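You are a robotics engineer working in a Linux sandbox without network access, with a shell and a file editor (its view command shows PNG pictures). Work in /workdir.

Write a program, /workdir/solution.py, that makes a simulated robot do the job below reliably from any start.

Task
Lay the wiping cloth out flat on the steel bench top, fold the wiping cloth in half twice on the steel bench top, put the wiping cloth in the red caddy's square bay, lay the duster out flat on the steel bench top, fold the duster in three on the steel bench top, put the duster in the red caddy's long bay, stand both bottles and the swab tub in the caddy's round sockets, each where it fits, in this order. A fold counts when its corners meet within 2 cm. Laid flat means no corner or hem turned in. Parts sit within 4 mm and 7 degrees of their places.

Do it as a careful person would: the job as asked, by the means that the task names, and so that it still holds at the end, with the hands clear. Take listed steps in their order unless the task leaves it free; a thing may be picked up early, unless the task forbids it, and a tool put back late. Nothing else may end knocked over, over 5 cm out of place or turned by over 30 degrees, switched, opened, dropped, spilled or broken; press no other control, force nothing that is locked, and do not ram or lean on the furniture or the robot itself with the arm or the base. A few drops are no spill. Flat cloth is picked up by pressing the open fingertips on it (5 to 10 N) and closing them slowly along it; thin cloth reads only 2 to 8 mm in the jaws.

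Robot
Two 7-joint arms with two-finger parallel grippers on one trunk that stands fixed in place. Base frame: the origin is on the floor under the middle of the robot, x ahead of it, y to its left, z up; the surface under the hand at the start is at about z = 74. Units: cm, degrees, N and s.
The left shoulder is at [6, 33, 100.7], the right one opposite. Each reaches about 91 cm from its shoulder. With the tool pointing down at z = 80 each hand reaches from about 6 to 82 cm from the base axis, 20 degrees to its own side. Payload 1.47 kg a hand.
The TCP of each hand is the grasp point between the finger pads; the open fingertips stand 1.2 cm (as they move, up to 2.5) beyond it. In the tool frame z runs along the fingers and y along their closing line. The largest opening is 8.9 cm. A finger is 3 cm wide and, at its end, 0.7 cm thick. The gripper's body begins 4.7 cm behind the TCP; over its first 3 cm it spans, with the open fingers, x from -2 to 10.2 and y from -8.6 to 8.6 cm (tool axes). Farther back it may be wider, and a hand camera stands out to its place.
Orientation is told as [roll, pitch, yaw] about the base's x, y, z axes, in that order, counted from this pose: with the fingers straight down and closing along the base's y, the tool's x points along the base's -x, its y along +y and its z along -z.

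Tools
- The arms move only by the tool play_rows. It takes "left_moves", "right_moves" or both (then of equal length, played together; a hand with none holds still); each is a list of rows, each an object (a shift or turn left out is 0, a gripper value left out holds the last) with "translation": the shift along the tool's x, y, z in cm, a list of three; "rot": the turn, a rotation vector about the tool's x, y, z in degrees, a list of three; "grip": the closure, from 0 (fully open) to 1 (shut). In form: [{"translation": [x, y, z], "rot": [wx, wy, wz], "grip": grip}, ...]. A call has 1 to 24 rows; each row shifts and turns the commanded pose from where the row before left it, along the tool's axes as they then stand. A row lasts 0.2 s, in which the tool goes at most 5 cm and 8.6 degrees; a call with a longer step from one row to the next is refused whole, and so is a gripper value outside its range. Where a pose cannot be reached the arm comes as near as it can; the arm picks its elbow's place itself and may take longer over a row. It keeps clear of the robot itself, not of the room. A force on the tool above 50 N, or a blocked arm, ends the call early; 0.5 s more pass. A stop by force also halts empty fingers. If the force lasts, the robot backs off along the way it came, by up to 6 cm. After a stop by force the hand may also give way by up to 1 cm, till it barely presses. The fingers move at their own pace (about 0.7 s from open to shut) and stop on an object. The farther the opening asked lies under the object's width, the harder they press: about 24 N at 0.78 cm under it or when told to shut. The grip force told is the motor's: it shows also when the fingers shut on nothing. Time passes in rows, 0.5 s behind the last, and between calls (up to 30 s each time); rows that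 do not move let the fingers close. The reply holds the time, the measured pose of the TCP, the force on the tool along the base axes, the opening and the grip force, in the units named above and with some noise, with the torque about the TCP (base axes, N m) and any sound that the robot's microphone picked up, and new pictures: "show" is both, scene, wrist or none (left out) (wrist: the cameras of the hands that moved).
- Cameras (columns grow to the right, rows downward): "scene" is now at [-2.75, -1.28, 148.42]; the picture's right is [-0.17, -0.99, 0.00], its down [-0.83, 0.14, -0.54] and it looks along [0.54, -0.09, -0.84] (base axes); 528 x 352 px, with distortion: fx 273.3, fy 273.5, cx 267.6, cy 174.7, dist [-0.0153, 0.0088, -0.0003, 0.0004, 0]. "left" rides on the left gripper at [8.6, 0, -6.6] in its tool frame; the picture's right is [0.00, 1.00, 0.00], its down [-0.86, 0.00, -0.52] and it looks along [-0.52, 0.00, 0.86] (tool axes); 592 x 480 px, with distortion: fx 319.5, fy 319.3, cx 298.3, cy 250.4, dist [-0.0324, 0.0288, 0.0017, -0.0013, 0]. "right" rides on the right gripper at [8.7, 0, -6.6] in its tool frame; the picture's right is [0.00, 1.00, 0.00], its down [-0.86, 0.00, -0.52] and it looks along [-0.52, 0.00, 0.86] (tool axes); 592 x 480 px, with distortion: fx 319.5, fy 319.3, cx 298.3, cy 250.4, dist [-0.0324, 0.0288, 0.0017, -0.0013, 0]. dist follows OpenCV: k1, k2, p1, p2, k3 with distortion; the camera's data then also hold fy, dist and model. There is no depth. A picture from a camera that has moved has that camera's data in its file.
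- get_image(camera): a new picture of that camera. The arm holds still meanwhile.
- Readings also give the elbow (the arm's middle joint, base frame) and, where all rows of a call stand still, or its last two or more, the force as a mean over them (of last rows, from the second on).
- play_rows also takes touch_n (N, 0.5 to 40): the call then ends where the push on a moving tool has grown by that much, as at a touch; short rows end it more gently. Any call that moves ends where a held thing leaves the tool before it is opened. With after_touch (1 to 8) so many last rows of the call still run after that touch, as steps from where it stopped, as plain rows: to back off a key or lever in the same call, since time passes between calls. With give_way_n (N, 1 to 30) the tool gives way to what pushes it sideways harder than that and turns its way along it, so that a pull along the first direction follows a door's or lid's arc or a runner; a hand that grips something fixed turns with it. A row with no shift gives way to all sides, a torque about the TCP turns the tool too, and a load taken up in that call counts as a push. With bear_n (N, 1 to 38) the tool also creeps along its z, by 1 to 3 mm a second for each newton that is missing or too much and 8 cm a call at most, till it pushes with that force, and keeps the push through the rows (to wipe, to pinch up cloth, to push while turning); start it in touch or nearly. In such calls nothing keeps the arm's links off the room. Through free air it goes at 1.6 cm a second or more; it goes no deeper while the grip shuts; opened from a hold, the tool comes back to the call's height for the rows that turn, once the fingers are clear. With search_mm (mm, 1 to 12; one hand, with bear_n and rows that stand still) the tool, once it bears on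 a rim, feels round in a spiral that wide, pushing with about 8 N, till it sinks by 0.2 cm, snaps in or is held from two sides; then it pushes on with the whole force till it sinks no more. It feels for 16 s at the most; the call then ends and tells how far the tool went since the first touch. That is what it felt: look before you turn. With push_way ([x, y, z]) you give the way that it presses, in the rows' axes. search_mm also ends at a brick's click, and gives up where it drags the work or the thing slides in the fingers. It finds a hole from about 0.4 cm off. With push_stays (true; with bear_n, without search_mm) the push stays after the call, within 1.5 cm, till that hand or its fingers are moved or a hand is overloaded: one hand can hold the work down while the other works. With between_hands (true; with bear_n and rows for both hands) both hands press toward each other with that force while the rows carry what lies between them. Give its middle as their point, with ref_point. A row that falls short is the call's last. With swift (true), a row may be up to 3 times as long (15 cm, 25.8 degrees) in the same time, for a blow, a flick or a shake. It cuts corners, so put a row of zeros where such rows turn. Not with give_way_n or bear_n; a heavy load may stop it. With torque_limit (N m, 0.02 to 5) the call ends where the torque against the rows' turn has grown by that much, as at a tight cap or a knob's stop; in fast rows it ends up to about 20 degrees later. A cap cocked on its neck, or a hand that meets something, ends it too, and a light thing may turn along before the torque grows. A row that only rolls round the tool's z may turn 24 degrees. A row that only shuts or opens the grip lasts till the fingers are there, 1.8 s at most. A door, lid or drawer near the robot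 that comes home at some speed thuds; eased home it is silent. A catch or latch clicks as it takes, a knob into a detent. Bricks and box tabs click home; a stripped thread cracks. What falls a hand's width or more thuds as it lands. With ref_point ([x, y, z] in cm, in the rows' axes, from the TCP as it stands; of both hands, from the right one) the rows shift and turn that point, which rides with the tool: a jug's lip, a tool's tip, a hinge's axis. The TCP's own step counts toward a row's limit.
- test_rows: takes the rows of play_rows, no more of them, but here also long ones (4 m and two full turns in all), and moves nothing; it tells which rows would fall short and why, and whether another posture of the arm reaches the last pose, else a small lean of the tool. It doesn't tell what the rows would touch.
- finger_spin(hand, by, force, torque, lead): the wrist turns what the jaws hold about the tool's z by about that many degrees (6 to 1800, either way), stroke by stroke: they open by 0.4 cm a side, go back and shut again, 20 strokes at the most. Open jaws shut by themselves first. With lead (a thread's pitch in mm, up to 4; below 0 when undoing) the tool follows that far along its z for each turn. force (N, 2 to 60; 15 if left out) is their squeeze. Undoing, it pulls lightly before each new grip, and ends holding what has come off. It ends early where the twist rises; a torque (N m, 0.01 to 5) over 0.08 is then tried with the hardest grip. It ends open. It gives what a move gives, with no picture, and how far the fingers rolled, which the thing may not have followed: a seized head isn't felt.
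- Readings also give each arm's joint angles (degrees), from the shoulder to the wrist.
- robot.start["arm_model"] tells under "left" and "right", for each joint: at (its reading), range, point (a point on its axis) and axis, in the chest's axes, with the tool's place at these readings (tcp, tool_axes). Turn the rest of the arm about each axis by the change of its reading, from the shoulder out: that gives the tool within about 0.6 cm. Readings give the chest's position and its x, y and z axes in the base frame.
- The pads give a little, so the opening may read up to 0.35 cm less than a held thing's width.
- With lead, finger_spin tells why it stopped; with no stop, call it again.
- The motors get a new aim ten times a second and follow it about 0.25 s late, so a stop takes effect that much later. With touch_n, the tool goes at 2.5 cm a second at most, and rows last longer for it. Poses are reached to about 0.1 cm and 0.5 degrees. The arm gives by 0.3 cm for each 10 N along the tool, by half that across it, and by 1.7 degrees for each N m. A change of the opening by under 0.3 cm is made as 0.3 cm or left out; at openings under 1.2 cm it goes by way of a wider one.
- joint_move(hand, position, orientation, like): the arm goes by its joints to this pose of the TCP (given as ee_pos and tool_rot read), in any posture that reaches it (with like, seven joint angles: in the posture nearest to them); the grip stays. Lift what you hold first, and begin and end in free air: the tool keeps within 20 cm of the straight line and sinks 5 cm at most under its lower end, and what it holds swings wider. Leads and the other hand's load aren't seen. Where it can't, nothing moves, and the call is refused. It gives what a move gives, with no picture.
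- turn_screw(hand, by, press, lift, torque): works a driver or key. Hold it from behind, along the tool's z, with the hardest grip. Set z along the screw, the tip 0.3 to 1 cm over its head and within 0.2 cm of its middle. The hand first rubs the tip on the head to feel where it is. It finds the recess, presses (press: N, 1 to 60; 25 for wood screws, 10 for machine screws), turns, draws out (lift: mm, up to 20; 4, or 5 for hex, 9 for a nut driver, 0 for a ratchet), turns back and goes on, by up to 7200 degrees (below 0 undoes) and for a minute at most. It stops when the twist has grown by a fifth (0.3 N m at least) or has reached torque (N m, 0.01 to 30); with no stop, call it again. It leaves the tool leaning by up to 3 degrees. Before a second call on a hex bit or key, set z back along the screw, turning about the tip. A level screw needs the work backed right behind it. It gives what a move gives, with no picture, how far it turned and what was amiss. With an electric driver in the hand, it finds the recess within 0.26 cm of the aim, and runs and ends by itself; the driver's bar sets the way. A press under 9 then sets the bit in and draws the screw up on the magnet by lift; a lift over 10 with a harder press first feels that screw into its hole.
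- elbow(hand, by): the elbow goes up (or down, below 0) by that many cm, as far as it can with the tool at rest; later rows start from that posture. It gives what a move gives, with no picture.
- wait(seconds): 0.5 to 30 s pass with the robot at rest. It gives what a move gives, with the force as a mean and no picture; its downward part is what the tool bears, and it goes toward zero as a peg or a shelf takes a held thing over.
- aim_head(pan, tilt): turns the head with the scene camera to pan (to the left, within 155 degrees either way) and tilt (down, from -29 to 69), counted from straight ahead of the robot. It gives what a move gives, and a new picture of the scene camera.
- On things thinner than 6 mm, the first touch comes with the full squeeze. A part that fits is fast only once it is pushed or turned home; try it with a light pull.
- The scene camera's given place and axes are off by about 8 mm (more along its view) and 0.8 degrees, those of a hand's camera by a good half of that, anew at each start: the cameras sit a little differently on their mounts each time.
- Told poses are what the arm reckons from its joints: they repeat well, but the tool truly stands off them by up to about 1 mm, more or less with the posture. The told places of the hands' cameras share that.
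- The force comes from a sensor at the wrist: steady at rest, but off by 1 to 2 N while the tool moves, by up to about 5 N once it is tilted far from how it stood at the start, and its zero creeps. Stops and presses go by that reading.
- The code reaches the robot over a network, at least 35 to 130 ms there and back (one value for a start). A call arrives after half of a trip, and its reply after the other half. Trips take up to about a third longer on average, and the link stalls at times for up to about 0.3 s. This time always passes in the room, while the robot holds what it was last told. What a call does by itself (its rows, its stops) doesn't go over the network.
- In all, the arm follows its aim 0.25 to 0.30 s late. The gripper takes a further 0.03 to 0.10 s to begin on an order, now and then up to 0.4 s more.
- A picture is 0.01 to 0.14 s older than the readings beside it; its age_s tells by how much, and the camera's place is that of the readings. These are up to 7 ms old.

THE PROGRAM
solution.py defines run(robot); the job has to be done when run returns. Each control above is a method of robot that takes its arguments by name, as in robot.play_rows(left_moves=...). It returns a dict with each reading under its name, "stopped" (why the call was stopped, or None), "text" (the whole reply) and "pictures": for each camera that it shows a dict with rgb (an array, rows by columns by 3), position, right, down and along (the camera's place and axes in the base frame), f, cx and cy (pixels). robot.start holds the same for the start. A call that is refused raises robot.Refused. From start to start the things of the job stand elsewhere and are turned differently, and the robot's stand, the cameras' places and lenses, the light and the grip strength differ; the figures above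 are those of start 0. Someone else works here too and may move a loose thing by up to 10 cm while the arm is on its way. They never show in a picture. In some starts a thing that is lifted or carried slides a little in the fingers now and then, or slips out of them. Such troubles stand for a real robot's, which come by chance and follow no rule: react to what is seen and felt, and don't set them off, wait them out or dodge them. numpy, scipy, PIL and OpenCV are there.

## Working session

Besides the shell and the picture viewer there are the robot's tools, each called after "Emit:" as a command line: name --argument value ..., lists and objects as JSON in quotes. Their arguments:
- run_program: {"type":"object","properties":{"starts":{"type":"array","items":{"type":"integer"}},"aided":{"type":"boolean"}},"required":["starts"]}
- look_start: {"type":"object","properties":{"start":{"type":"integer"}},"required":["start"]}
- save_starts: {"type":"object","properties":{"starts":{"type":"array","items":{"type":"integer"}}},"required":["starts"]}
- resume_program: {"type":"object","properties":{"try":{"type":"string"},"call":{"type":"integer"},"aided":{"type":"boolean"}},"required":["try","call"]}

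Start 0 reads:
time: 0.0
left_ee_pos: [45.01, 10.54, 101.44]
left_tool_rot: [0.0, 0.0, -0.2]
left_wrist_force: [0.0, 0.0, 0.0]
left_torque: [0.0, 0.0, 0.0]
left_grip_width: 8.9
left_finger_force: 0.0
left_joint angles: [27.7, -5.3, 2.1, 114.9, 0.2, 70.3, -150.4]
left_elbow: [8.21, 31.69, 130.41]
right_ee_pos: [28.59, -66.09, 108.59]
right_tool_rot: [0.0, 0.1, 0.0]
right_wrist_force: [0.0, 0.0, 0.0]
right_torque: [0.0, 0.0, 0.0]
right_grip_width: 8.9
right_finger_force: 0.0
right_joint angles: [-14.8, -18.7, -34.0, 112.7, -10.4, 83.1, 133.9]
right_elbow: [0.11, -34.51, 129.79]
chest position: [-0.0, -0.0, 100.69]
chest axes: [[1.0, -0.0002, 0.0], [0.0002, 1.0, 0.0], [0.0, 0.0, 1.0]]
head pan, tilt: [-9.8, 57.1]
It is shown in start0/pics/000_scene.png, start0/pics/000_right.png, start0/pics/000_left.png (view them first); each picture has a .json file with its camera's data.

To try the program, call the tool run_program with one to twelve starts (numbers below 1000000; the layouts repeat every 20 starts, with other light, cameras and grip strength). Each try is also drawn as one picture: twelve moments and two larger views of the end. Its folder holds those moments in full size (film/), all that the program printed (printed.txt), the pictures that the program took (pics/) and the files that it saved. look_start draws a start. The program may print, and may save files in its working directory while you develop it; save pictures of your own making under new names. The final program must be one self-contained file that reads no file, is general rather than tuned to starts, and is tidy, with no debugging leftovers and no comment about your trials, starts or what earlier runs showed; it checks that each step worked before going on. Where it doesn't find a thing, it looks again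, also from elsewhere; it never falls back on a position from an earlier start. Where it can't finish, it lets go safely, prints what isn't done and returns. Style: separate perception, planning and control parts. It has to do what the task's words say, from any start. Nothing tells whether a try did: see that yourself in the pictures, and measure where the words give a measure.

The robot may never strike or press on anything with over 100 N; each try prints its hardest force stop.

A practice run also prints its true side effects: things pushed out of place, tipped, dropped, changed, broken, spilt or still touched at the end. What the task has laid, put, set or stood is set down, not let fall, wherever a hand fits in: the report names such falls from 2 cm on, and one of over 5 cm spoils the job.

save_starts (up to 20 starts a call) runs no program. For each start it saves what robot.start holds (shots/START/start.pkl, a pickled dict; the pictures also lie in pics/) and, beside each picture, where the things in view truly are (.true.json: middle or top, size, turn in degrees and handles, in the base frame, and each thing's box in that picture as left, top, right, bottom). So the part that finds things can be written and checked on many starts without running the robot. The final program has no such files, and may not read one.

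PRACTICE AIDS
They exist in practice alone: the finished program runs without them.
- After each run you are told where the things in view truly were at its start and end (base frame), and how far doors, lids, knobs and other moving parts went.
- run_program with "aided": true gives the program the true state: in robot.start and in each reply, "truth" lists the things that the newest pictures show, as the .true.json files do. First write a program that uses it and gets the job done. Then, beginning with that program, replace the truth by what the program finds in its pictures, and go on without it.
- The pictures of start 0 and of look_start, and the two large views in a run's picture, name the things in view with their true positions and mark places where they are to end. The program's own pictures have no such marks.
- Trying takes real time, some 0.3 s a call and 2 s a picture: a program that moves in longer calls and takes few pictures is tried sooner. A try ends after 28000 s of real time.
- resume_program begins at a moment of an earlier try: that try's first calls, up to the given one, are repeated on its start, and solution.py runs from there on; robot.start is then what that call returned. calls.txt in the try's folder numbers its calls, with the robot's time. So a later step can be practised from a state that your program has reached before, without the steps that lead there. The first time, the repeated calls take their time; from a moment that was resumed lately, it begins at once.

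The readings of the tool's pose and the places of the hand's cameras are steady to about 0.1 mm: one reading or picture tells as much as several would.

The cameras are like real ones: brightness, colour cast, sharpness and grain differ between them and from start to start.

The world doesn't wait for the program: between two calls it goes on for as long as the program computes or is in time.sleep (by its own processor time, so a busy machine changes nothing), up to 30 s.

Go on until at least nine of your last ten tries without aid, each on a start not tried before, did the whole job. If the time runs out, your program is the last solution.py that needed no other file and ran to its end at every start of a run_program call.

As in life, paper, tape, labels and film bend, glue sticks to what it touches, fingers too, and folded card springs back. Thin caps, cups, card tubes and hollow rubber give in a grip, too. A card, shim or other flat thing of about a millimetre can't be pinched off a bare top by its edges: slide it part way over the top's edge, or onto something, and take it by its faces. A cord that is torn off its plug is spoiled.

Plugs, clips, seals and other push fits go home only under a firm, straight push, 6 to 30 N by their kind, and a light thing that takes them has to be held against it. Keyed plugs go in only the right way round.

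```bash
cd /workdir; ls -laR . | head -50; nproc; free -g; python3 -c "import numpy, scipy, cv2, PIL; print(numpy.__version__, scipy.__version__, cv2.__version__, PIL.__version__)"; python3 --version
```

```text
.:
total 16
drwxr-xr-x  4 agent agent 4096 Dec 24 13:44 .
drwxr-xr-x 22 root  root  4096 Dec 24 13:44 ..
drwxr-xr-x  2 agent agent 4096 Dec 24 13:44 pics
drwxr-xr-x  3 agent agent 4096 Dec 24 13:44 start0

./pics:
total 8
drwxr-xr-x 2 agent agent 4096 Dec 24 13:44 .
drwxr-xr-x 4 agent agent 4096 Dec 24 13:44 ..

./start0:
total 12
drwxr-xr-x 3 agent agent 4096 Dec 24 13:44 .
drwxr-xr-x 4 agent agent 4096 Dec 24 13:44 ..
drwxr-xr-x 2 agent agent 4096 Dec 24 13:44 pics

./start0/pics:
total 916
drwxr-xr-x 2 agent agent   4096 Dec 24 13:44 .
drwxr-xr-x 3 agent agent   4096 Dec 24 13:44 ..
-rw-r--r-- 1 agent agent    268 Jan  1  1970 000_left.json
-rw-r--r-- 1 agent agent 382557 Jan  1  1970 000_left.png
-rw-r--r-- 1 agent agent    272 Jan  1  1970 000_right.json
-rw-r--r-- 1 agent agent 306962 Jan  1  1970 000_right.png
-rw-r--r-- 1 agent agent    276 Jan  1  1970 000_scene.json
-rw-r--r-- 1 agent agent 223593 Jan  1  1970 000_scene.png
2
               total        used        free      shared  buff/cache   available
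Mem:               3           0           3           0           0           3
Swap:              0           0           0
2.3.5 1.16.1 4.12.0 12.3.0
Python 3.13.15
```

View /workdir/start0/pics/000_scene.png

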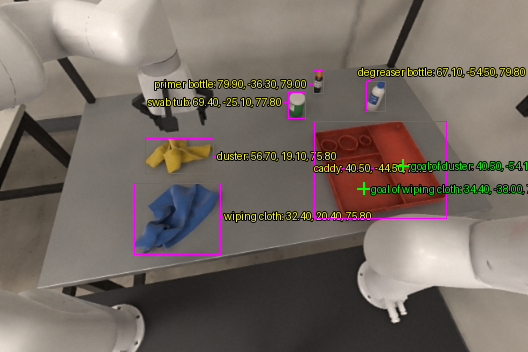

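View /workdir/start0/pics/000_left.png

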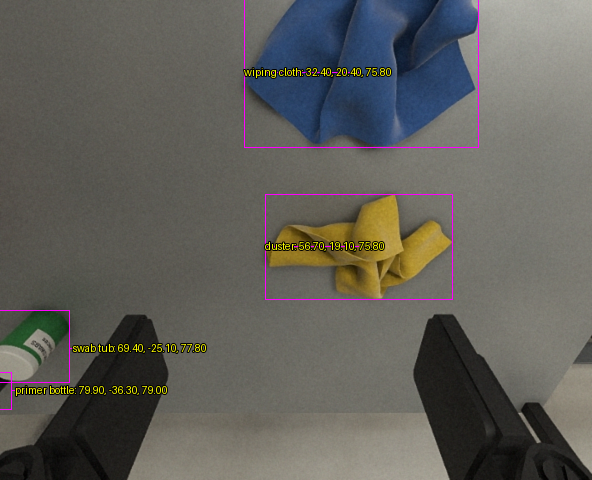

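View /workdir/start0/pics/000_right.png

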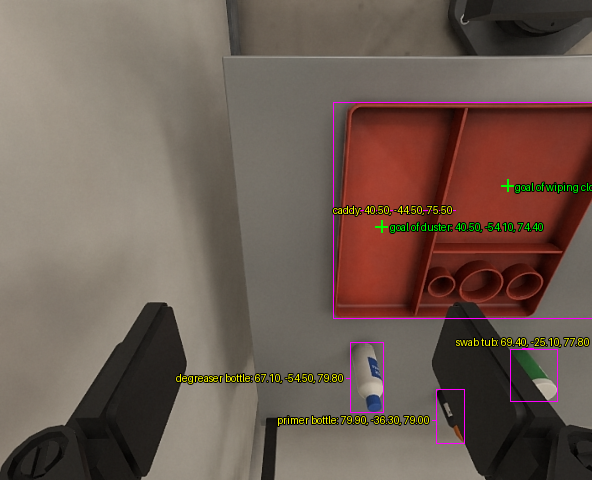

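Emit:
save_starts --starts '[0,1,2,3,4,5,6,7,8,9,10,11,12,13,14,15,16,17,18,19]'

```text
shots/0: start.pkl, pics/000_scene.true.json, pics/000_right.true.json, pics/000_left.true.json
shots/1: start.pkl, pics/000_scene.true.json, pics/000_right.true.json, pics/000_left.true.json
shots/2: start.pkl, pics/000_scene.true.json, pics/000_right.true.json, pics/000_left.true.json
shots/3: start.pkl, pics/000_scene.true.json, pics/000_right.true.json, pics/000_left.true.json
shots/4: start.pkl, pics/000_scene.true.json, pics/000_right.true.json, pics/000_left.true.json
shots/5: start.pkl, pics/000_scene.true.json, pics/000_right.true.json, pics/000_left.true.json
shots/6: start.pkl, pics/000_scene.true.json, pics/000_right.true.json, pics/000_left.true.json
shots/7: start.pkl, pics/000_scene.true.json, pics/000_right.true.json, pics/000_left.true.json
shots/8: start.pkl, pics/000_scene.true.json, pics/000_right.true.json, pics/000_left.true.json
shots/9: start.pkl, pics/000_scene.true.json, pics/000_right.true.json, pics/000_left.true.json
shots/10: start.pkl, pics/000_scene.true.json, pics/000_right.true.json, pics/000_left.true.json
shots/11: start.pkl, pics/000_scene.true.json, pics/000_right.true.json, pics/000_left.true.json
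shots/12: start.pkl, pics/000_scene.true.json, pics/000_right.true.json, pics/000_left.true.json
shots/13: start.pkl, pics/000_scene.true.json, pics/000_right.true.json, pics/000_left.true.json
shots/14: start.pkl, pics/000_scene.true.json, pics/000_right.true.json, pics/000_left.true.json
shots/15: start.pkl, pics/000_scene.true.json, pics/000_right.true.json, pics/000_left.true.json
shots/16: start.pkl, pics/000_scene.true.json, pics/000_right.true.json, pics/000_left.true.json
shots/17: start.pkl, pics/000_scene.true.json, pics/000_right.true.json, pics/000_left.true.json
shots/18: start.pkl, pics/000_scene.true.json, pics/000_right.true.json, pics/000_left.true.json
shots/19: start.pkl, pics/000_scene.true.json, pics/000_right.true.json, pics/000_left.true.json
```

```bash
cd /workdir; cat start0/pics/*.json; ls -R shots | head -40
```

```text
{"position": [36.3, 10.69, 108.11], "right": [0.0021, 1.0, 0.0016], "down": [0.856, -0.0026, 0.5169], "along": [0.5169, 0.0002, -0.856], "f": 319.5, "cx": 298.3, "cy": 250.4, "fy": 319.3, "dist": [-0.0324, 0.0288, 0.0017, -0.0013, 0], "model": "radial", "age_s": 0.07}{"position": [19.95, -66.07, 115.3], "right": [0.0001, 1.0, 0.0023], "down": [0.8566, -0.0012, 0.5161], "along": [0.5161, 0.0019, -0.8566], "f": 319.5, "cx": 298.3, "cy": 250.4, "fy": 319.3, "dist": [-0.0324, 0.0288, 0.0017, -0.0013, 0], "model": "radial", "age_s": 0.077}{"position": [-2.75, -1.28, 148.42], "right": [-0.1707, -0.9853, 0.0], "down": [-0.8271, 0.1433, -0.5434], "along": [0.5355, -0.0927, -0.8394], "f": 273.3, "cx": 267.6, "cy": 174.7, "fy": 273.5, "dist": [-0.0153, 0.0088, -0.0003, 0.0004, 0], "model": "radial", "age_s": 0.091}shots:
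0
1
10
11
12
13
14
15
16
17
18
19
2
3
4
5
6
7
8
9

shots/0:
pics
start.pkl

shots/0/pics:
000_left.json
000_left.png
000_left.true.json
000_right.json
000_right.png
000_right.true.json
000_scene.json
000_scene.png
000_scene.true.json

shots/1:
pics
start.pkl
```

```bash
cd /workdir; cat shots/0/pics/000_scene.true.json; echo; python3 -c "
import pickle
s=pickle.load(open('shots/0/start.pkl','rb'))
for k,v in s.items():
    if k=='pictures':
        for c,p in v.items(): print(c,{a:(b if a!='rgb' else b.shape) for a,b in p.items()})
    else: print(k,':',v)
"
python3 -c "
import cv2,numpy as np
ims=[cv2.imread(f'shots/{i}/pics/000_scene.png') for i in range(20)]
for k in range(2):
    rows=[np.hstack(ims[k*10+r*3:k*10+r*3+3]) for r in range(3)]
    cv2.imwrite(f'pics/m{k}.png',np.vstack(rows))
"
```

```text
{"time_s": 0.0, "things": [{"name": "wiping cloth", "centre": [32.4, 20.4, 75.8], "corners": [[43.9, 12.1, 74.2], [39.1, 27.9, 74.1], [24.5, 28.3, 74.6], [38.2, 6.0, 74.8]], "top_z": 79.9, "own_corners": [[28.6, 28.5, 74.2], [30.3, 18.9, 74.1], [39.1, 6.9, 74.1], [39.1, 27.9, 74.1]], "lies_open": 0.34, "box": [134, 183, 220, 254]}, {"name": "steel bench top", "top": [56.0, -10.0, 74.0], "size": [128.0, 70.0], "yaw": -90.0}, {"name": "red caddy's square bay", "top": [34.4, -38.0, 74.4], "size": [18.6, 18.6], "yaw": -90.0}, {"name": "duster", "centre": [56.7, 19.1, 75.8], "corners": [[62.9, 22.0, 75.7], [55.7, 29.6, 74.5], [49.5, 21.5, 74.8], [58.2, 7.1, 74.1]], "top_z": 81.1, "own_corners": [[55.7, 29.6, 74.5], [56.5, 20.4, 74.1], [58.2, 7.1, 74.1], [54.9, 22.5, 77.9]], "lies_open": 0.24, "box": [145, 138, 213, 173]}, {"name": "red caddy's long bay", "top": [40.5, -54.1, 74.4], "size": [12.6, 30.8], "yaw": -90.0}, {"name": "degreaser bottle", "centre": [67.1, -54.5, 79.8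], "size": [4.2, 4.2, 11.6], "yaw": -174.0, "tilt": 0, "foot_top_z": [74.0, 85.6], "box": [366, 81, 385, 111]}, {"name": "swab tub", "centre": [69.4, -25.1, 77.8], "size": [5.6, 5.6, 7.6], "yaw": 173.0, "tilt": 0, "foot_top_z": [74.0, 81.6], "box": [288, 92, 305, 118]}, {"name": "primer bottle", "centre": [79.9, -36.3, 79.0], "size": [3.0, 3.0, 10.0], "yaw": -106.0, "tilt": 0, "foot_top_z": [74.0, 84.0], "box": [313, 70, 323, 93]}, {"name": "caddy", "centre": [40.5, -44.5, 75.5], "size": [32.4, 31.6, 3.0], "yaw": -90.0, "tilt": 0, "foot_top_z": [74.0, 77.0], "box": [314, 121, 446, 218]}]}
stopped : None
text : time: 0.0
left_ee_pos: [45.01, 10.54, 101.44]
left_tool_rot: [0.0, 0.0, -0.2]
left_wrist_force: [0.0, 0.0, 0.0]
left_torque: [0.0, 0.0, 0.0]
left_grip_width: 8.9
left_finger_force: 0.0
left_joint angles: [27.7, -5.3, 2.1, 114.9, 0.2, 70.3, -150.4]
left_elbow: [8.21, 31.69, 130.41]
right_ee_pos: [28.59, -66.09, 108.59]
right_tool_rot: [0.0, 0.1, 0.0]
right_wrist_force: [0.0, 0.0, 0.0]
right_torque: [0.0, 0.0, 0.0]
right_grip_width: 8.9
right_finger_force: 0.0
right_joint angles: [-14.8, -18.7, -34.0, 112.7, -10.4, 83.1, 133.9]
right_elbow: [0.11, -34.51, 129.79]
chest position: [-0.0, -0.0, 100.69]
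chest axes: [[1.0, -0.0002, 0.0], [0.0002, 1.0, 0.0], [0.0, 0.0, 1.0]]
head pan, tilt: [-9.8, 57.1]
time : 0.0
left_ee_pos : [45.01, 10.54, 101.44]
left_tool_rot : [0.0, 0.0, -0.2]
left_wrist_force : [0.0, 0.0, 0.0]
left_torque : [0.0, 0.0, 0.0]
left_grip_width : 8.9
left_finger_force : 0.0
left_joint angles : [27.7, -5.3, 2.1, 114.9, 0.2, 70.3, -150.4]
left_elbow : [8.21, 31.69, 130.41]
right_ee_pos : [28.59, -66.09, 108.59]
right_tool_rot : [0.0, 0.1, 0.0]
right_wrist_force : [0.0, 0.0, 0.0]
right_torque : [0.0, 0.0, 0.0]
right_grip_width : 8.9
right_finger_force : 0.0
right_joint angles : [-14.8, -18.7, -34.0, 112.7, -10.4, 83.1, 133.9]
right_elbow : [0.11, -34.51, 129.79]
chest position : [-0.0, -0.0, 100.69]
chest axes : [[1.0, -0.0002, 0.0], [0.0002, 1.0, 0.0], [0.0, 0.0, 1.0]]
head pan, tilt : [-9.8, 57.1]
scene {'position': array([ -2.75,  -1.28, 148.42]), 'right': array([-0.1707, -0.9853,  0.    ]), 'down': array([-0.8271,  0.1433, -0.5434]), 'along': array([ 0.5355, -0.0927, -0.8394]), 'f': 273.3, 'cx': 267.6, 'cy': 174.7, 'fy': 273.5, 'dist': array([-0.0153,  0.0088, -0.0003,  0.0004,  0.    ]), 'model': 'radial', 'age_s': 0.091, 'rgb': (352, 528, 3)}
right {'position': array([ 19.95, -66.07, 115.3 ]), 'right': array([1.0e-04, 1.0e+00, 2.3e-03]), 'down': array([ 0.8566, -0.0012,  0.5161]), 'along': array([ 0.5161,  0.0019, -0.8566]), 'f': 319.5, 'cx': 298.3, 'cy': 250.4, 'fy': 319.3, 'dist': array([-0.0324,  0.0288,  0.0017, -0.0013,  0.    ]), 'model': 'radial', 'age_s': 0.077, 'rgb': (480, 592, 3)}
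left {'position': array([ 36.3 ,  10.69, 108.11]), 'right': array([0.0021, 1.    , 0.0016]), 'down': array([ 0.856 , -0.0026,  0.5169]), 'along': array([ 5.169e-01,  2.000e-04, -8.560e-01]), 'f': 319.5, 'cx': 298.3, 'cy': 250.4, 'fy': 319.3, 'dist': array([-0.0324,  0.0288,  0.0017, -0.0013,  0.    ]), 'model': 'radial', 'age_s': 0.07, 'rgb': (480, 592, 3)}
arm_model : {'left': {'at': [27.68, -5.28, 2.14, 114.93, 0.23, 70.34, -150.4], 'range': [[-175.0, 175.0], [-116.0, 118.0], [-175.0, 175.0], [-3.0, 181.0], [-175.0, 175.0], [-95.0, 178.0], [-175.0, 175.0]], 'point': [[6.0, 33.0, 0.0], [6.0, 33.0, 0.0], [3.61, 34.25, 29.18], [8.15, 31.65, 29.66], [38.4, 14.33, 25.44], [38.4, 14.33, 25.44], [45.0, 10.56, 15.74]], 'axis': [[0.0, 0.0, -1.0], [0.4645, 0.8855, 0.0], [0.0815, -0.0428, -0.9958], [0.4972, 0.8676, 0.0034], [-0.8176, 0.4673, 0.3364], [0.496, 0.8683, -0.0004], [0.0001, 0.0003, 1.0]], 'slides': [False, False, False, False, False, False, False], 'tcp': [45.0, 10.55, 0.76], 'tool_axes': [[-1.0, 0.0025, 0.0001], [0.0025, 1.0, -0.0003], [-0.0001, -0.0003, -1.0]]}, 'right': {'at': [-14.81, -18.71, -33.98, 112.73, -10.42, 83.14, 133.92], 'range': [[-175.0, 175.0], [-116.0, 118.0], [-175.0, 175.0], [-3.0, 181.0], [-175.0, 175.0], [-95.0, 178.0], [-175.0, 175.0]], 'point': [[6.0, -33.0, 0.0], [6.0, -33.0, 0.0], [-3.09, -30.6, 27.75], [0.15, -34.49, 29.15], [23.36, -60.62, 32.58], [23.36, -60.62, 32.58], [28.62, -66.09, 22.87]], 'axis': [[0.0, 0.0, 1.0], [0.2557, 0.9668, 0.0], [-0.3101, 0.082, 0.9472], [0.7238, 0.6664, 0.1792], [0.6884, -0.7152, -0.1207], [0.7205, 0.6935, -0.0004], [-0.0011, 0.0006, -1.0]], 'slides': [False, False, False, False, False, False, False], 'tcp': [28.6, -66.08, 7.89], 'tool_axes': [[-1.0, 0.0003, 0.0011], [0.0003, 1.0, 0.0006], [-0.0011, 0.0006,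 -1.0]]}}
```

View /workdir/pics/m0.png

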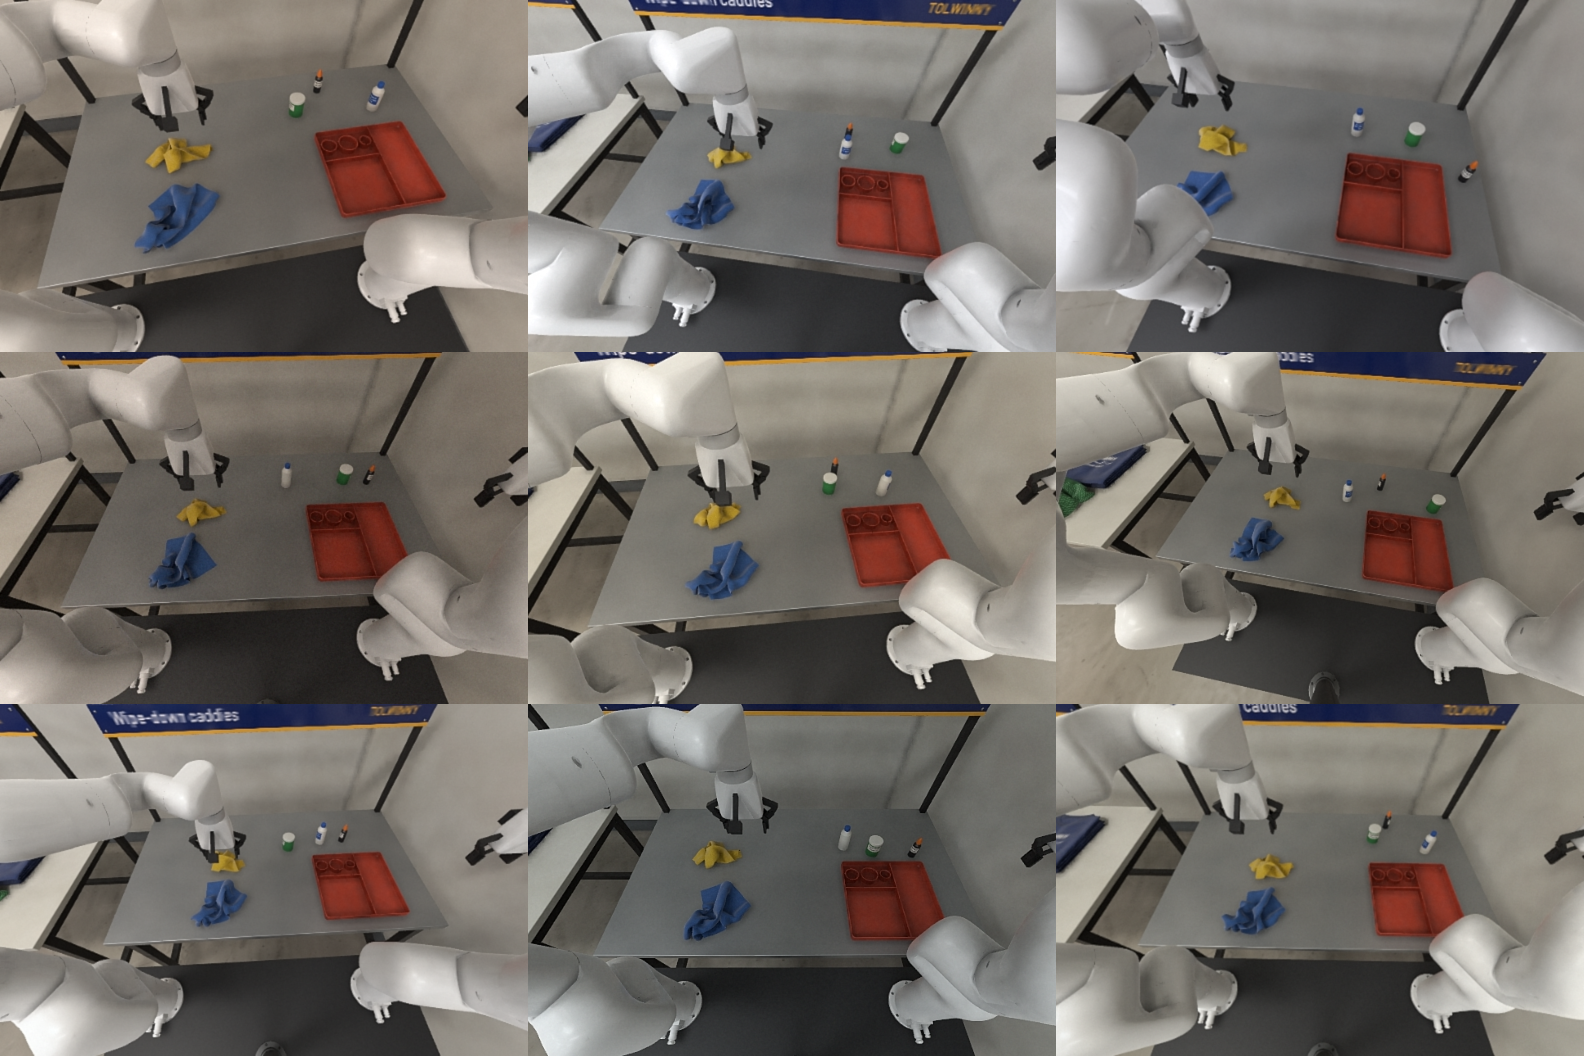

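View /workdir/pics/m1.png

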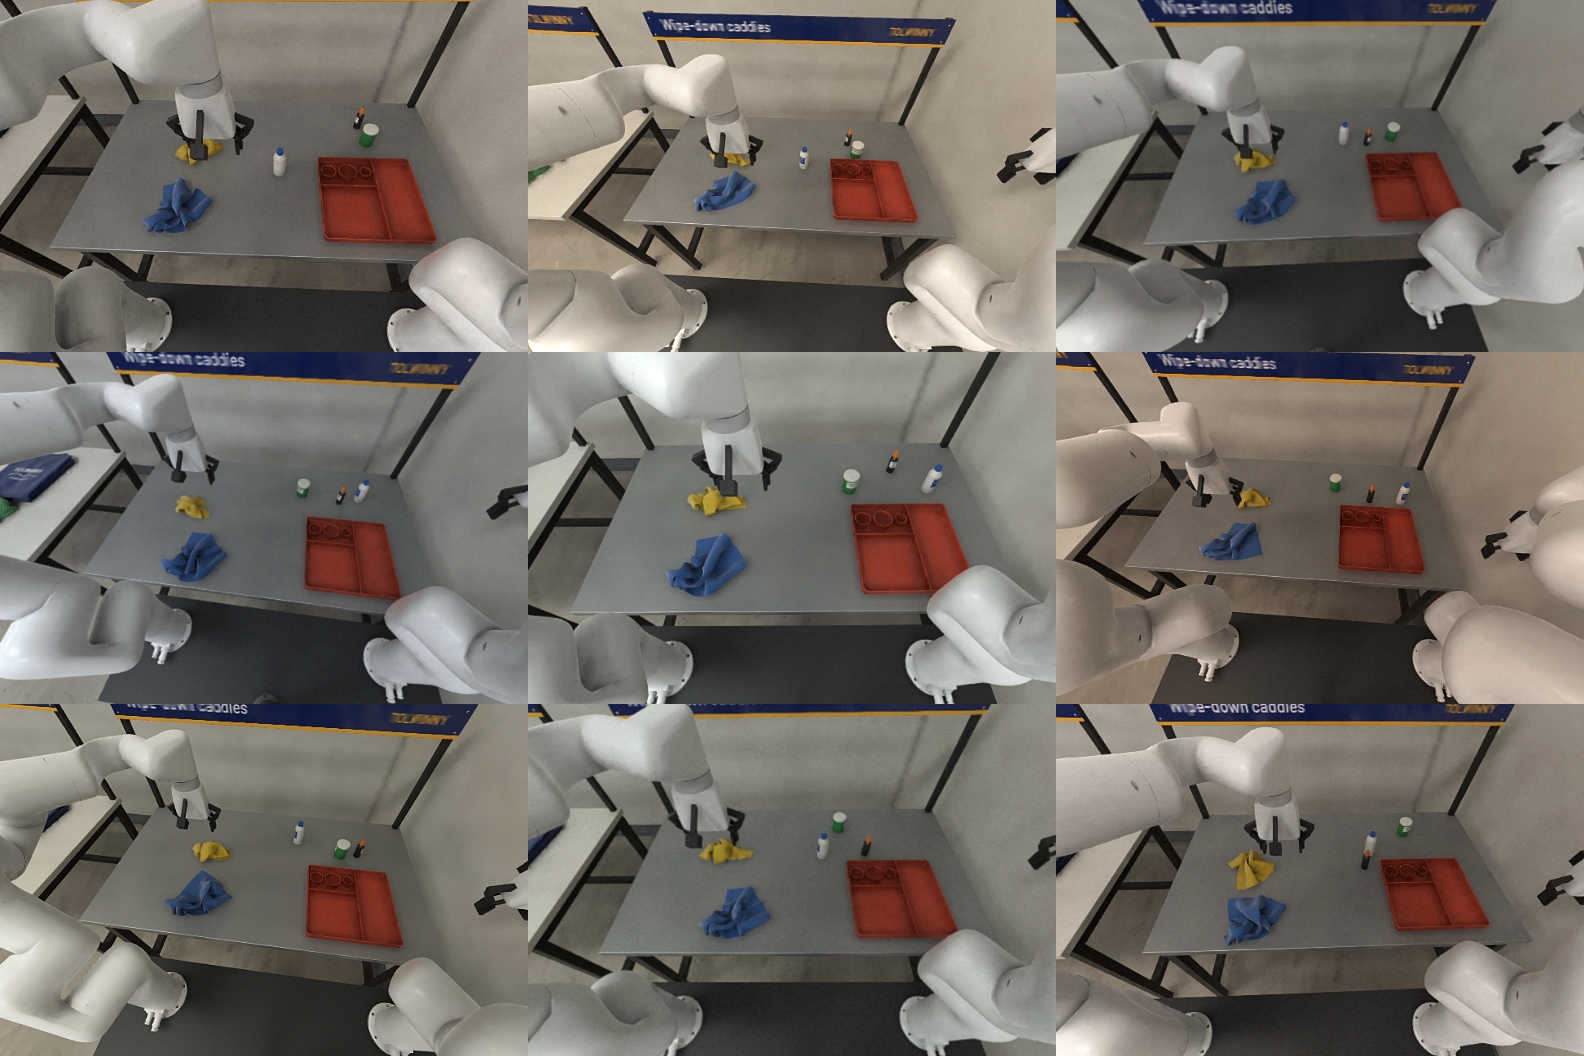

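```bash
cd /workdir; python3 -c "
import pickle,json
for i in range(20):
    s=pickle.load(open(f'shots/{i}/start.pkl','rb'))
    print('==',i,s['left_ee_pos'],s['right_ee_pos'],s['head pan, tilt'],s['left_tool_rot'],s['right_tool_rot'])
    T={}
    for c in ['left','right','scene']:
        for t in json.load(open(f'shots/{i}/pics/000_{c}.true.json'))['things']: T[t['name']]=t
    for n,t in T.items():
        print('   ',n[:14],t.get('centre',t.get('top')),t.get('size',''),t.get('yaw',''),t.get('lies_open',''),t.get('top_z',''))
"
```

```text
== 0 [45.01, 10.54, 101.44] [28.59, -66.09, 108.59] [-9.8, 57.1] [0.0, 0.0, -0.2] [0.0, 0.1, 0.0]
    wiping cloth [32.4, 20.4, 75.8]   0.34 79.9
    steel bench to [56.0, -10.0, 74.0] [128.0, 70.0] -90.0  
    red caddy's sq [34.4, -38.0, 74.4] [18.6, 18.6] -90.0  
    duster [56.7, 19.1, 75.8]   0.24 81.1
    red caddy's lo [40.5, -54.1, 74.4] [12.6, 30.8] -90.0  
    degreaser bott [67.1, -54.5, 79.8] [4.2, 4.2, 11.6] -174.0  
    swab tub [69.4, -25.1, 77.8] [5.6, 5.6, 7.6] 173.0  
    primer bottle [79.9, -36.3, 79.0] [3.0, 3.0, 10.0] -106.0  
    caddy [40.5, -44.5, 75.5] [32.4, 31.6, 3.0] -90.0  
== 1 [41.1, 21.41, 102.99] [38.93, -55.77, 107.42] [8.5, 54.4] [0.0, -0.1, 0.1] [0.0, 0.0, 0.0]
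    wiping cloth [31.9, 41.5, 75.7]   0.35 79.8
    steel bench to [56.0, 10.0, 74.0] [128.0, 70.0] -90.0  
    red caddy's sq [34.4, -18.0, 74.4] [18.6, 18.6] -90.0  
    duster [57.6, 39.7, 76.0]   0.21 80.3
    red caddy's lo [40.5, -34.1, 74.4] [12.6, 30.8] -90.0  
    degreaser bott [64.6, -10.3, 79.8] [4.2, 4.2, 11.6] -61.0  
    swab tub [71.3, -32.7, 77.8] [5.6, 5.6, 7.6] 142.0  
    primer bottle [74.4, -11.6, 79.0] [3.0, 3.0, 10.0] 49.0  
== 2 [47.67, 39.42, 101.09] [32.25, -46.05, 116.99] [8.9, 55.8] [0.0, -0.2, 0.1] [0.0, 0.0, -0.1]
    wiping cloth [30.7, 49.4, 75.6]   0.36 79.2
    steel bench to [56.0, 20.0, 74.0] [128.0, 70.0] -90.0  
    red caddy's sq [34.4, -8.0, 74.4] [18.6, 18.6] -90.0  
    duster [55.8, 49.6, 75.7]   0.23 79.1
    red caddy's lo [40.5, -24.1, 74.4] [12.6, 30.8] -90.0  
    degreaser bott [68.8, -0.8, 79.8] [4.2, 4.2, 11.6] -53.0  
    swab tub [67.6, -21.6, 77.8] [5.6, 5.6, 7.6] 80.0  
    primer bottle [53.3, -38.3, 79.0] [3.0, 3.0, 10.0] -143.0  
== 3 [43.55, 15.67, 103.43] [33.81, -61.83, 103.19] [-1.2, 55.2] [0.0, 0.0, 0.0] [0.0, 0.0, 0.0]
    wiping cloth [32.1, 29.5, 75.6]   0.34 78.9
    steel bench to [56.0, 0.0, 74.0] [128.0, 70.0] -90.0  
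    red caddy's sq [34.4, -28.0, 74.4] [18.6, 18.6] -90.0  
    duster [55.9, 25.1, 75.8]   0.21 79.8
    red caddy's lo [40.5, -44.1, 74.4] [12.6, 30.8] -90.0  
    degreaser bott [70.7, -11.7, 79.8] [4.2, 4.2, 11.6] 52.0  
    swab tub [71.8, -37.6, 77.8] [5.6, 5.6, 7.6] 20.0  
    primer bottle [70.4, -48.1, 79.0] [3.0, 3.0, 10.0] -56.0  
    caddy [40.5, -34.5, 75.5] [32.4, 31.6, 3.0] -90.0  
== 4 [37.83, 10.28, 107.4] [31.91, -63.54, 105.95] [-4.7, 54.9] [0.0, 0.0, 0.1] [0.0, 0.0, 0.1]
    wiping cloth [32.8, 21.4, 75.6]   0.34 78.9
    steel bench to [56.0, -5.0, 74.0] [128.0, 70.0] -90.0  
    red caddy's sq [34.4, -33.0, 74.4] [18.6, 18.6] -90.0  
    duster [58.5, 25.3, 76.0]   0.21 80.5
    red caddy's lo [40.5, -49.1, 74.4] [12.6, 30.8] -90.0  
    degreaser bott [65.6, -42.7, 79.8] [4.2, 4.2, 11.6] 15.0  
    swab tub [69.0, -20.7, 77.8] [5.6, 5.6, 7.6] 69.0  
    primer bottle [77.8, -24.5, 79.0] [3.0, 3.0, 10.0] 47.0  
    caddy [40.5, -39.5, 75.5] [32.4, 31.6, 3.0] -90.0  
== 5 [40.98, 21.48, 108.65] [39.09, -55.57, 105.74] [9.1, 55.6] [0.0, 0.0, 0.0] [0.0, 0.0, 0.0]
    wiping cloth [32.2, 36.7, 75.9]   0.34 80.2
    steel bench to [56.0, 10.0, 74.0] [128.0, 70.0] -90.0  
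    red caddy's sq [34.4, -18.0, 74.4] [18.6, 18.6] -90.0  
    duster [58.1, 33.0, 76.0]   0.2 81.2
    red caddy's lo [40.5, -34.1, 74.4] [12.6, 30.8] -90.0  
    degreaser bott [63.7, 1.5, 79.8] [4.2, 4.2, 11.6] -33.0  
    swab tub [64.1, -38.6, 77.8] [5.6, 5.6, 7.6] 16.0  
    primer bottle [73.3, -14.2, 79.0] [3.0, 3.0, 10.0] 170.0  
    caddy [40.5, -24.5, 75.5] [32.4, 31.6, 3.0] -90.0  
== 6 [44.46, 12.75, 98.5] [32.29, -63.23, 104.8] [-2.9, 54.3] [0.0, 0.0, -0.1] [0.0, 0.0, 0.0]
    wiping cloth [38.0, 18.5, 75.7]   0.34 79.6
    steel bench to [61.0, -5.0, 74.0] [128.0, 70.0] -90.0  
    red caddy's sq [39.4, -33.0, 74.4] [18.6, 18.6] -90.0  
    duster [61.1, 17.4, 75.9]   0.21 80.1
    red caddy's lo [45.5, -49.1, 74.4] [12.6, 30.8] -90.0  
    degreaser bott [72.3, -29.5, 79.8] [4.2, 4.2, 11.6] 176.0  
    swab tub [69.2, -13.2, 77.8] [5.6, 5.6, 7.6] 158.0  
    primer bottle [72.5, -40.7, 79.0] [3.0, 3.0, 10.0] 174.0  
    caddy [45.5, -39.5, 75.5] [32.4, 31.6, 3.0] -90.0  
== 7 [44.44, 12.83, 106.14] [33.61, -62.01, 105.41] [-0.5, 55.2] [0.0, 0.0, -0.1] [0.0, 0.0, 0.0]
    wiping cloth [34.1, 28.5, 75.6]   0.37 78.8
    steel bench to [56.0, 0.0, 74.0] [128.0, 70.0] -90.0  
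    red caddy's sq [34.4, -28.0, 74.4] [18.6, 18.6] -90.0  
    duster [61.0, 33.0, 75.9]   0.23 80.5
    red caddy's lo [40.5, -44.1, 74.4] [12.6, 30.8] -90.0  
    degreaser bott [66.4, -20.7, 79.8] [4.2, 4.2, 11.6] 78.0  
    swab tub [63.3, -32.5, 77.8] [5.6, 5.6, 7.6] -108.0  
    primer bottle [61.8, -48.9, 79.0] [3.0, 3.0, 10.0] -147.0  
    caddy [40.5, -34.5, 75.5] [32.4, 31.6, 3.0] -90.0  
== 8 [41.9, 19.6, 108.66] [33.81, -61.8, 107.71] [0.5, 54.8] [0.0, 0.0, 0.0] [0.0, 0.1, 0.0]
    wiping cloth [31.7, 26.9, 75.9]   0.31 79.7
    steel bench to [56.0, 0.0, 74.0] [128.0, 70.0] -90.0  
    red caddy's sq [34.4, -28.0, 74.4] [18.6, 18.6] -90.0  
    duster [54.0, 24.2, 75.9]   0.22 80.2
    red caddy's lo [40.5, -44.1, 74.4] [12.6, 30.8] -90.0  
    degreaser bott [66.0, -45.6, 79.8] [4.2, 4.2, 11.6] 165.0  
    swab tub [72.6, -22.2, 77.8] [5.6, 5.6, 7.6] -99.0  
    primer bottle [81.6, -29.8, 79.0] [3.0, 3.0, 10.0] -12.0  
    caddy [40.5, -34.5, 75.5] [32.4, 31.6, 3.0] -90.0  
== 9 [41.29, 20.87, 107.75] [38.94, -55.71, 109.42] [9.4, 52.3] [0.0, 0.0, 0.0] [0.1, 0.1, 0.0]
    wiping cloth [31.4, 39.3, 75.6]   0.36 79.1
    steel bench to [56.0, 10.0, 74.0] [128.0, 70.0] -90.0  
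    red caddy's sq [34.4, -18.0, 74.4] [18.6, 18.6] -90.0  
    duster [57.5, 37.6, 75.7]   0.26 79.5
    red caddy's lo [40.5, -34.1, 74.4] [12.6, 30.8] -90.0  
    degreaser bott [56.0, 2.0, 79.8] [4.2, 4.2, 11.6] -165.0  
    swab tub [69.8, -24.3, 77.8] [5.6, 5.6, 7.6] -44.0  
    primer bottle [60.9, -35.8, 79.0] [3.0, 3.0, 10.0] -36.0  
== 10 [36.34, 14.51, 107.87] [36.75, -58.62, 106.87] [3.4, 52.4] [0.0, 0.1, 0.0] [0.0, 0.0, -0.1]
    wiping cloth [38.2, 34.0, 75.7]   0.31 79.9
    steel bench to [61.0, 5.0, 74.0] [128.0, 70.0] -90.0  
    red caddy's sq [39.4, -23.0, 74.4] [18.6, 18.6] -90.0  
    duster [64.8, 31.3, 75.8]   0.2 79.4
    red caddy's lo [45.5, -39.1, 74.4] [12.6, 30.8] -90.0  
    degreaser bott [56.2, 0.4, 79.8] [4.2, 4.2, 11.6] 112.0  
    swab tub [71.8, -33.4, 77.8] [5.6, 5.6, 7.6] 39.0  
    primer bottle [80.7, -31.4, 79.0] [3.0, 3.0, 10.0] 163.0  
    caddy [45.5, -29.5, 75.5] [32.4, 31.6, 3.0] -90.0  
== 11 [41.83, 19.74, 104.26] [36.9, -58.49, 107.04] [2.8, 50.0] [0.1, 0.0, -0.1] [0.0, 0.0, 0.0]
    wiping cloth [48.5, 33.8, 75.7]   0.35 78.9
    steel bench to [71.0, 5.0, 74.0] [128.0, 70.0] -90.0  
    red caddy's sq [49.4, -23.0, 74.4] [18.6, 18.6] -90.0  
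    duster [71.7, 37.2, 75.9]   0.23 80.3
    red caddy's lo [55.5, -39.1, 74.4] [12.6, 30.8] -90.0  
    degreaser bott [68.2, -0.8, 79.8] [4.2, 4.2, 11.6] -162.0  
    swab tub [76.8, -26.6, 77.8] [5.6, 5.6, 7.6] -95.0  
    primer bottle [84.9, -23.4, 79.0] [3.0, 3.0, 10.0] 175.0  
== 12 [43.32, 16.29, 100.85] [32.45, -62.98, 101.9] [-2.5, 52.8] [0.0, 0.0, 0.0] [0.2, 0.1, 0.0]
    wiping cloth [38.3, 19.9, 75.5]   0.35 78.9
    steel bench to [61.0, -5.0, 74.0] [128.0, 70.0] -90.0  
    red caddy's sq [39.4, -33.0, 74.4] [18.6, 18.6] -90.0  
    duster [60.5, 26.9, 76.0]   0.2 79.9
    red caddy's lo [45.5, -49.1, 74.4] [12.6, 30.8] -90.0  
    degreaser bott [71.6, -14.4, 79.8] [4.2, 4.2, 11.6] 91.0  
    swab tub [73.6, -37.9, 77.8] [5.6, 5.6, 7.6] 63.0  
    primer bottle [69.9, -25.4, 79.0] [3.0, 3.0, 10.0] -21.0  
    caddy [45.5, -39.5, 75.5] [32.4, 31.6, 3.0] -90.0  
== 13 [47.35, 30.58, 101.67] [38.78, -56.01, 106.83] [8.2, 54.7] [0.0, -0.1, 0.0] [0.0, 0.0, 0.0]
    wiping cloth [30.4, 34.8, 75.6]   0.37 79.1
    steel bench to [56.0, 10.0, 74.0] [128.0, 70.0] -90.0  
    red caddy's sq [34.4, -18.0, 74.4] [18.6, 18.6] -90.0  
    duster [56.4, 44.2, 75.8]   0.22 79.0
    red caddy's lo [40.5, -34.1, 74.4] [12.6, 30.8] -90.0  
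    degreaser bott [71.7, -32.5, 79.8] [4.2, 4.2, 11.6] 153.0  
    swab tub [71.8, -6.0, 77.8] [5.6, 5.6, 7.6] -151.0  
    primer bottle [68.5, -23.3, 79.0] [3.0, 3.0, 10.0] -180.0  
== 14 [37.33, 11.68, 107.71] [33.56, -62.07, 107.44] [0.0, 55.0] [0.0, 0.0, -0.1] [0.0, 0.0, 0.0]
    wiping cloth [32.6, 29.0, 75.6]   0.36 79.2
    steel bench to [56.0, 0.0, 74.0] [128.0, 70.0] -90.0  
    red caddy's sq [34.4, -28.0, 74.4] [18.6, 18.6] -90.0  
    duster [59.5, 29.9, 75.7]   0.22 79.1
    red caddy's lo [40.5, -44.1, 74.4] [12.6, 30.8] -90.0  
    degreaser bott [65.3, -48.3, 79.8] [4.2, 4.2, 11.6] -27.0  
    swab tub [65.7, -19.2, 77.8] [5.6, 5.6, 7.6] -65.0  
    primer bottle [75.1, -36.6, 79.0] [3.0, 3.0, 10.0] -72.0  
    caddy [40.5, -34.5, 75.5] [32.4, 31.6, 3.0] -90.0  
== 15 [43.16, 35.22, 100.71] [31.0, -48.51, 98.13] [4.7, 52.8] [0.0, 0.0, 0.0] [0.0, -0.1, 0.1]
    wiping cloth [42.0, 41.5, 75.5]   0.36 78.7
    steel bench to [66.0, 15.0, 74.0] [128.0, 70.0] -90.0  
    red caddy's sq [44.4, -12.9, 74.4] [18.6, 18.6] -90.0  
    duster [68.7, 40.3, 75.8]   0.22 79.0
    red caddy's lo [50.5, -29.0, 74.4] [12.6, 30.8] -90.0  
    degreaser bott [73.2, -32.6, 79.8] [4.2, 4.2, 11.6] -39.0  
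    swab tub [79.9, -0.6, 77.8] [5.6, 5.6, 7.6] 35.0  
    primer bottle [72.6, -17.6, 79.0] [3.0, 3.0, 10.0] 81.0  
    caddy [50.5, -19.5, 75.5] [32.4, 31.6, 3.0] -90.0  
== 16 [54.59, 32.17, 98.76] [29.93, -50.01, 103.95] [7.8, 53.2] [0.1, 0.0, 0.0] [0.0, 0.0, 0.0]
    wiping cloth [39.5, 34.0, 75.8]   0.37 79.5
    steel bench to [61.0, 10.0, 74.0] [128.0, 70.0] -90.0  
    red caddy's sq [39.4, -18.0, 74.4] [18.6, 18.6] -90.0  
    duster [64.4, 35.7, 75.9]   0.21 79.6
    red caddy's lo [45.5, -34.1, 74.4] [12.6, 30.8] -90.0  
    degreaser bott [77.5, -3.4, 79.8] [4.2, 4.2, 11.6] 164.0  
    swab tub [71.2, -22.8, 77.8] [5.6, 5.6, 7.6] 136.0  
    primer bottle [72.0, -30.5, 79.0] [3.0, 3.0, 10.0] 9.0  
    caddy [45.5, -24.5, 75.5] [32.4, 31.6, 3.0] -90.0  
== 17 [41.35, 20.78, 108.05] [35.22, -60.41, 105.66] [-0.5, 53.0] [0.0, -0.1, -0.1] [0.0, 0.0, 0.0]
    wiping cloth [37.4, 23.3, 75.7]   0.36 79.3
    steel bench to [61.0, 0.0, 74.0] [128.0, 70.0] -90.0  
    red caddy's sq [39.4, -28.0, 74.4] [18.6, 18.6] -90.0  
    duster [68.1, 31.7, 75.7]   0.24 79.8
    red caddy's lo [45.5, -44.1, 74.4] [12.6, 30.8] -90.0  
    degreaser bott [66.5, -9.4, 79.8] [4.2, 4.2, 11.6] 148.0  
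    swab tub [82.2, -17.6, 77.8] [5.6, 5.6, 7.6] 15.0  
    primer bottle [67.1, -27.2, 79.0] [3.0, 3.0, 10.0] 53.0  
    caddy [45.5, -34.5, 75.5] [32.4, 31.6, 3.0] -90.0  
== 18 [45.7, 7.34, 104.47] [30.37, -64.77, 99.39] [-2.0, 51.2] [0.0, 0.0, 0.0] [0.1, 0.0, -0.1]
    wiping cloth [40.1, 21.1, 75.6]   0.35 79.3
    steel bench to [66.0, -10.0, 74.0] [128.0, 70.0] -90.0  
    red caddy's sq [44.4, -37.9, 74.4] [18.6, 18.6] -90.0  
    duster [66.1, 25.2, 75.5]   0.31 79.3
    red caddy's lo [50.5, -54.0, 74.4] [12.6, 30.8] -90.0  
    degreaser bott [72.9, -25.1, 79.8] [4.2, 4.2, 11.6] 83.0  
    swab tub [85.5, -43.1, 77.8] [5.6, 5.6, 7.6] -52.0  
    primer bottle [64.6, -22.0, 79.0] [3.0, 3.0, 10.0] 51.0  
    caddy [50.5, -44.5, 75.5] [32.4, 31.6, 3.0] -90.0  
== 19 [37.65, 10.67, 108.17] [52.38, -24.68, 100.15] [-3.4, 53.6] [0.0, 0.0, -0.1] [0.0, -0.1, 0.0]
    wiping cloth [38.4, 20.0, 75.6]   0.35 79.7
    steel bench to [61.0, -5.0, 74.0] [128.0, 70.0] -90.0  
    red caddy's sq [39.4, -33.0, 74.4] [18.6, 18.6] -90.0  
    duster [61.3, 25.9, 75.8]   0.25 79.4
    red caddy's lo [45.5, -49.1, 74.4] [12.6, 30.8] -90.0  
    degreaser bott [67.7, -55.6, 79.8] [4.2, 4.2, 11.6] 13.0  
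    swab tub [60.6, -12.4, 77.8] [5.6, 5.6, 7.6] -145.0  
    primer bottle [65.9, -27.4, 79.0] [3.0, 3.0, 10.0] -29.0  
    caddy [45.5, -39.5, 75.5] [32.4, 31.6, 3.0] -90.0  
```

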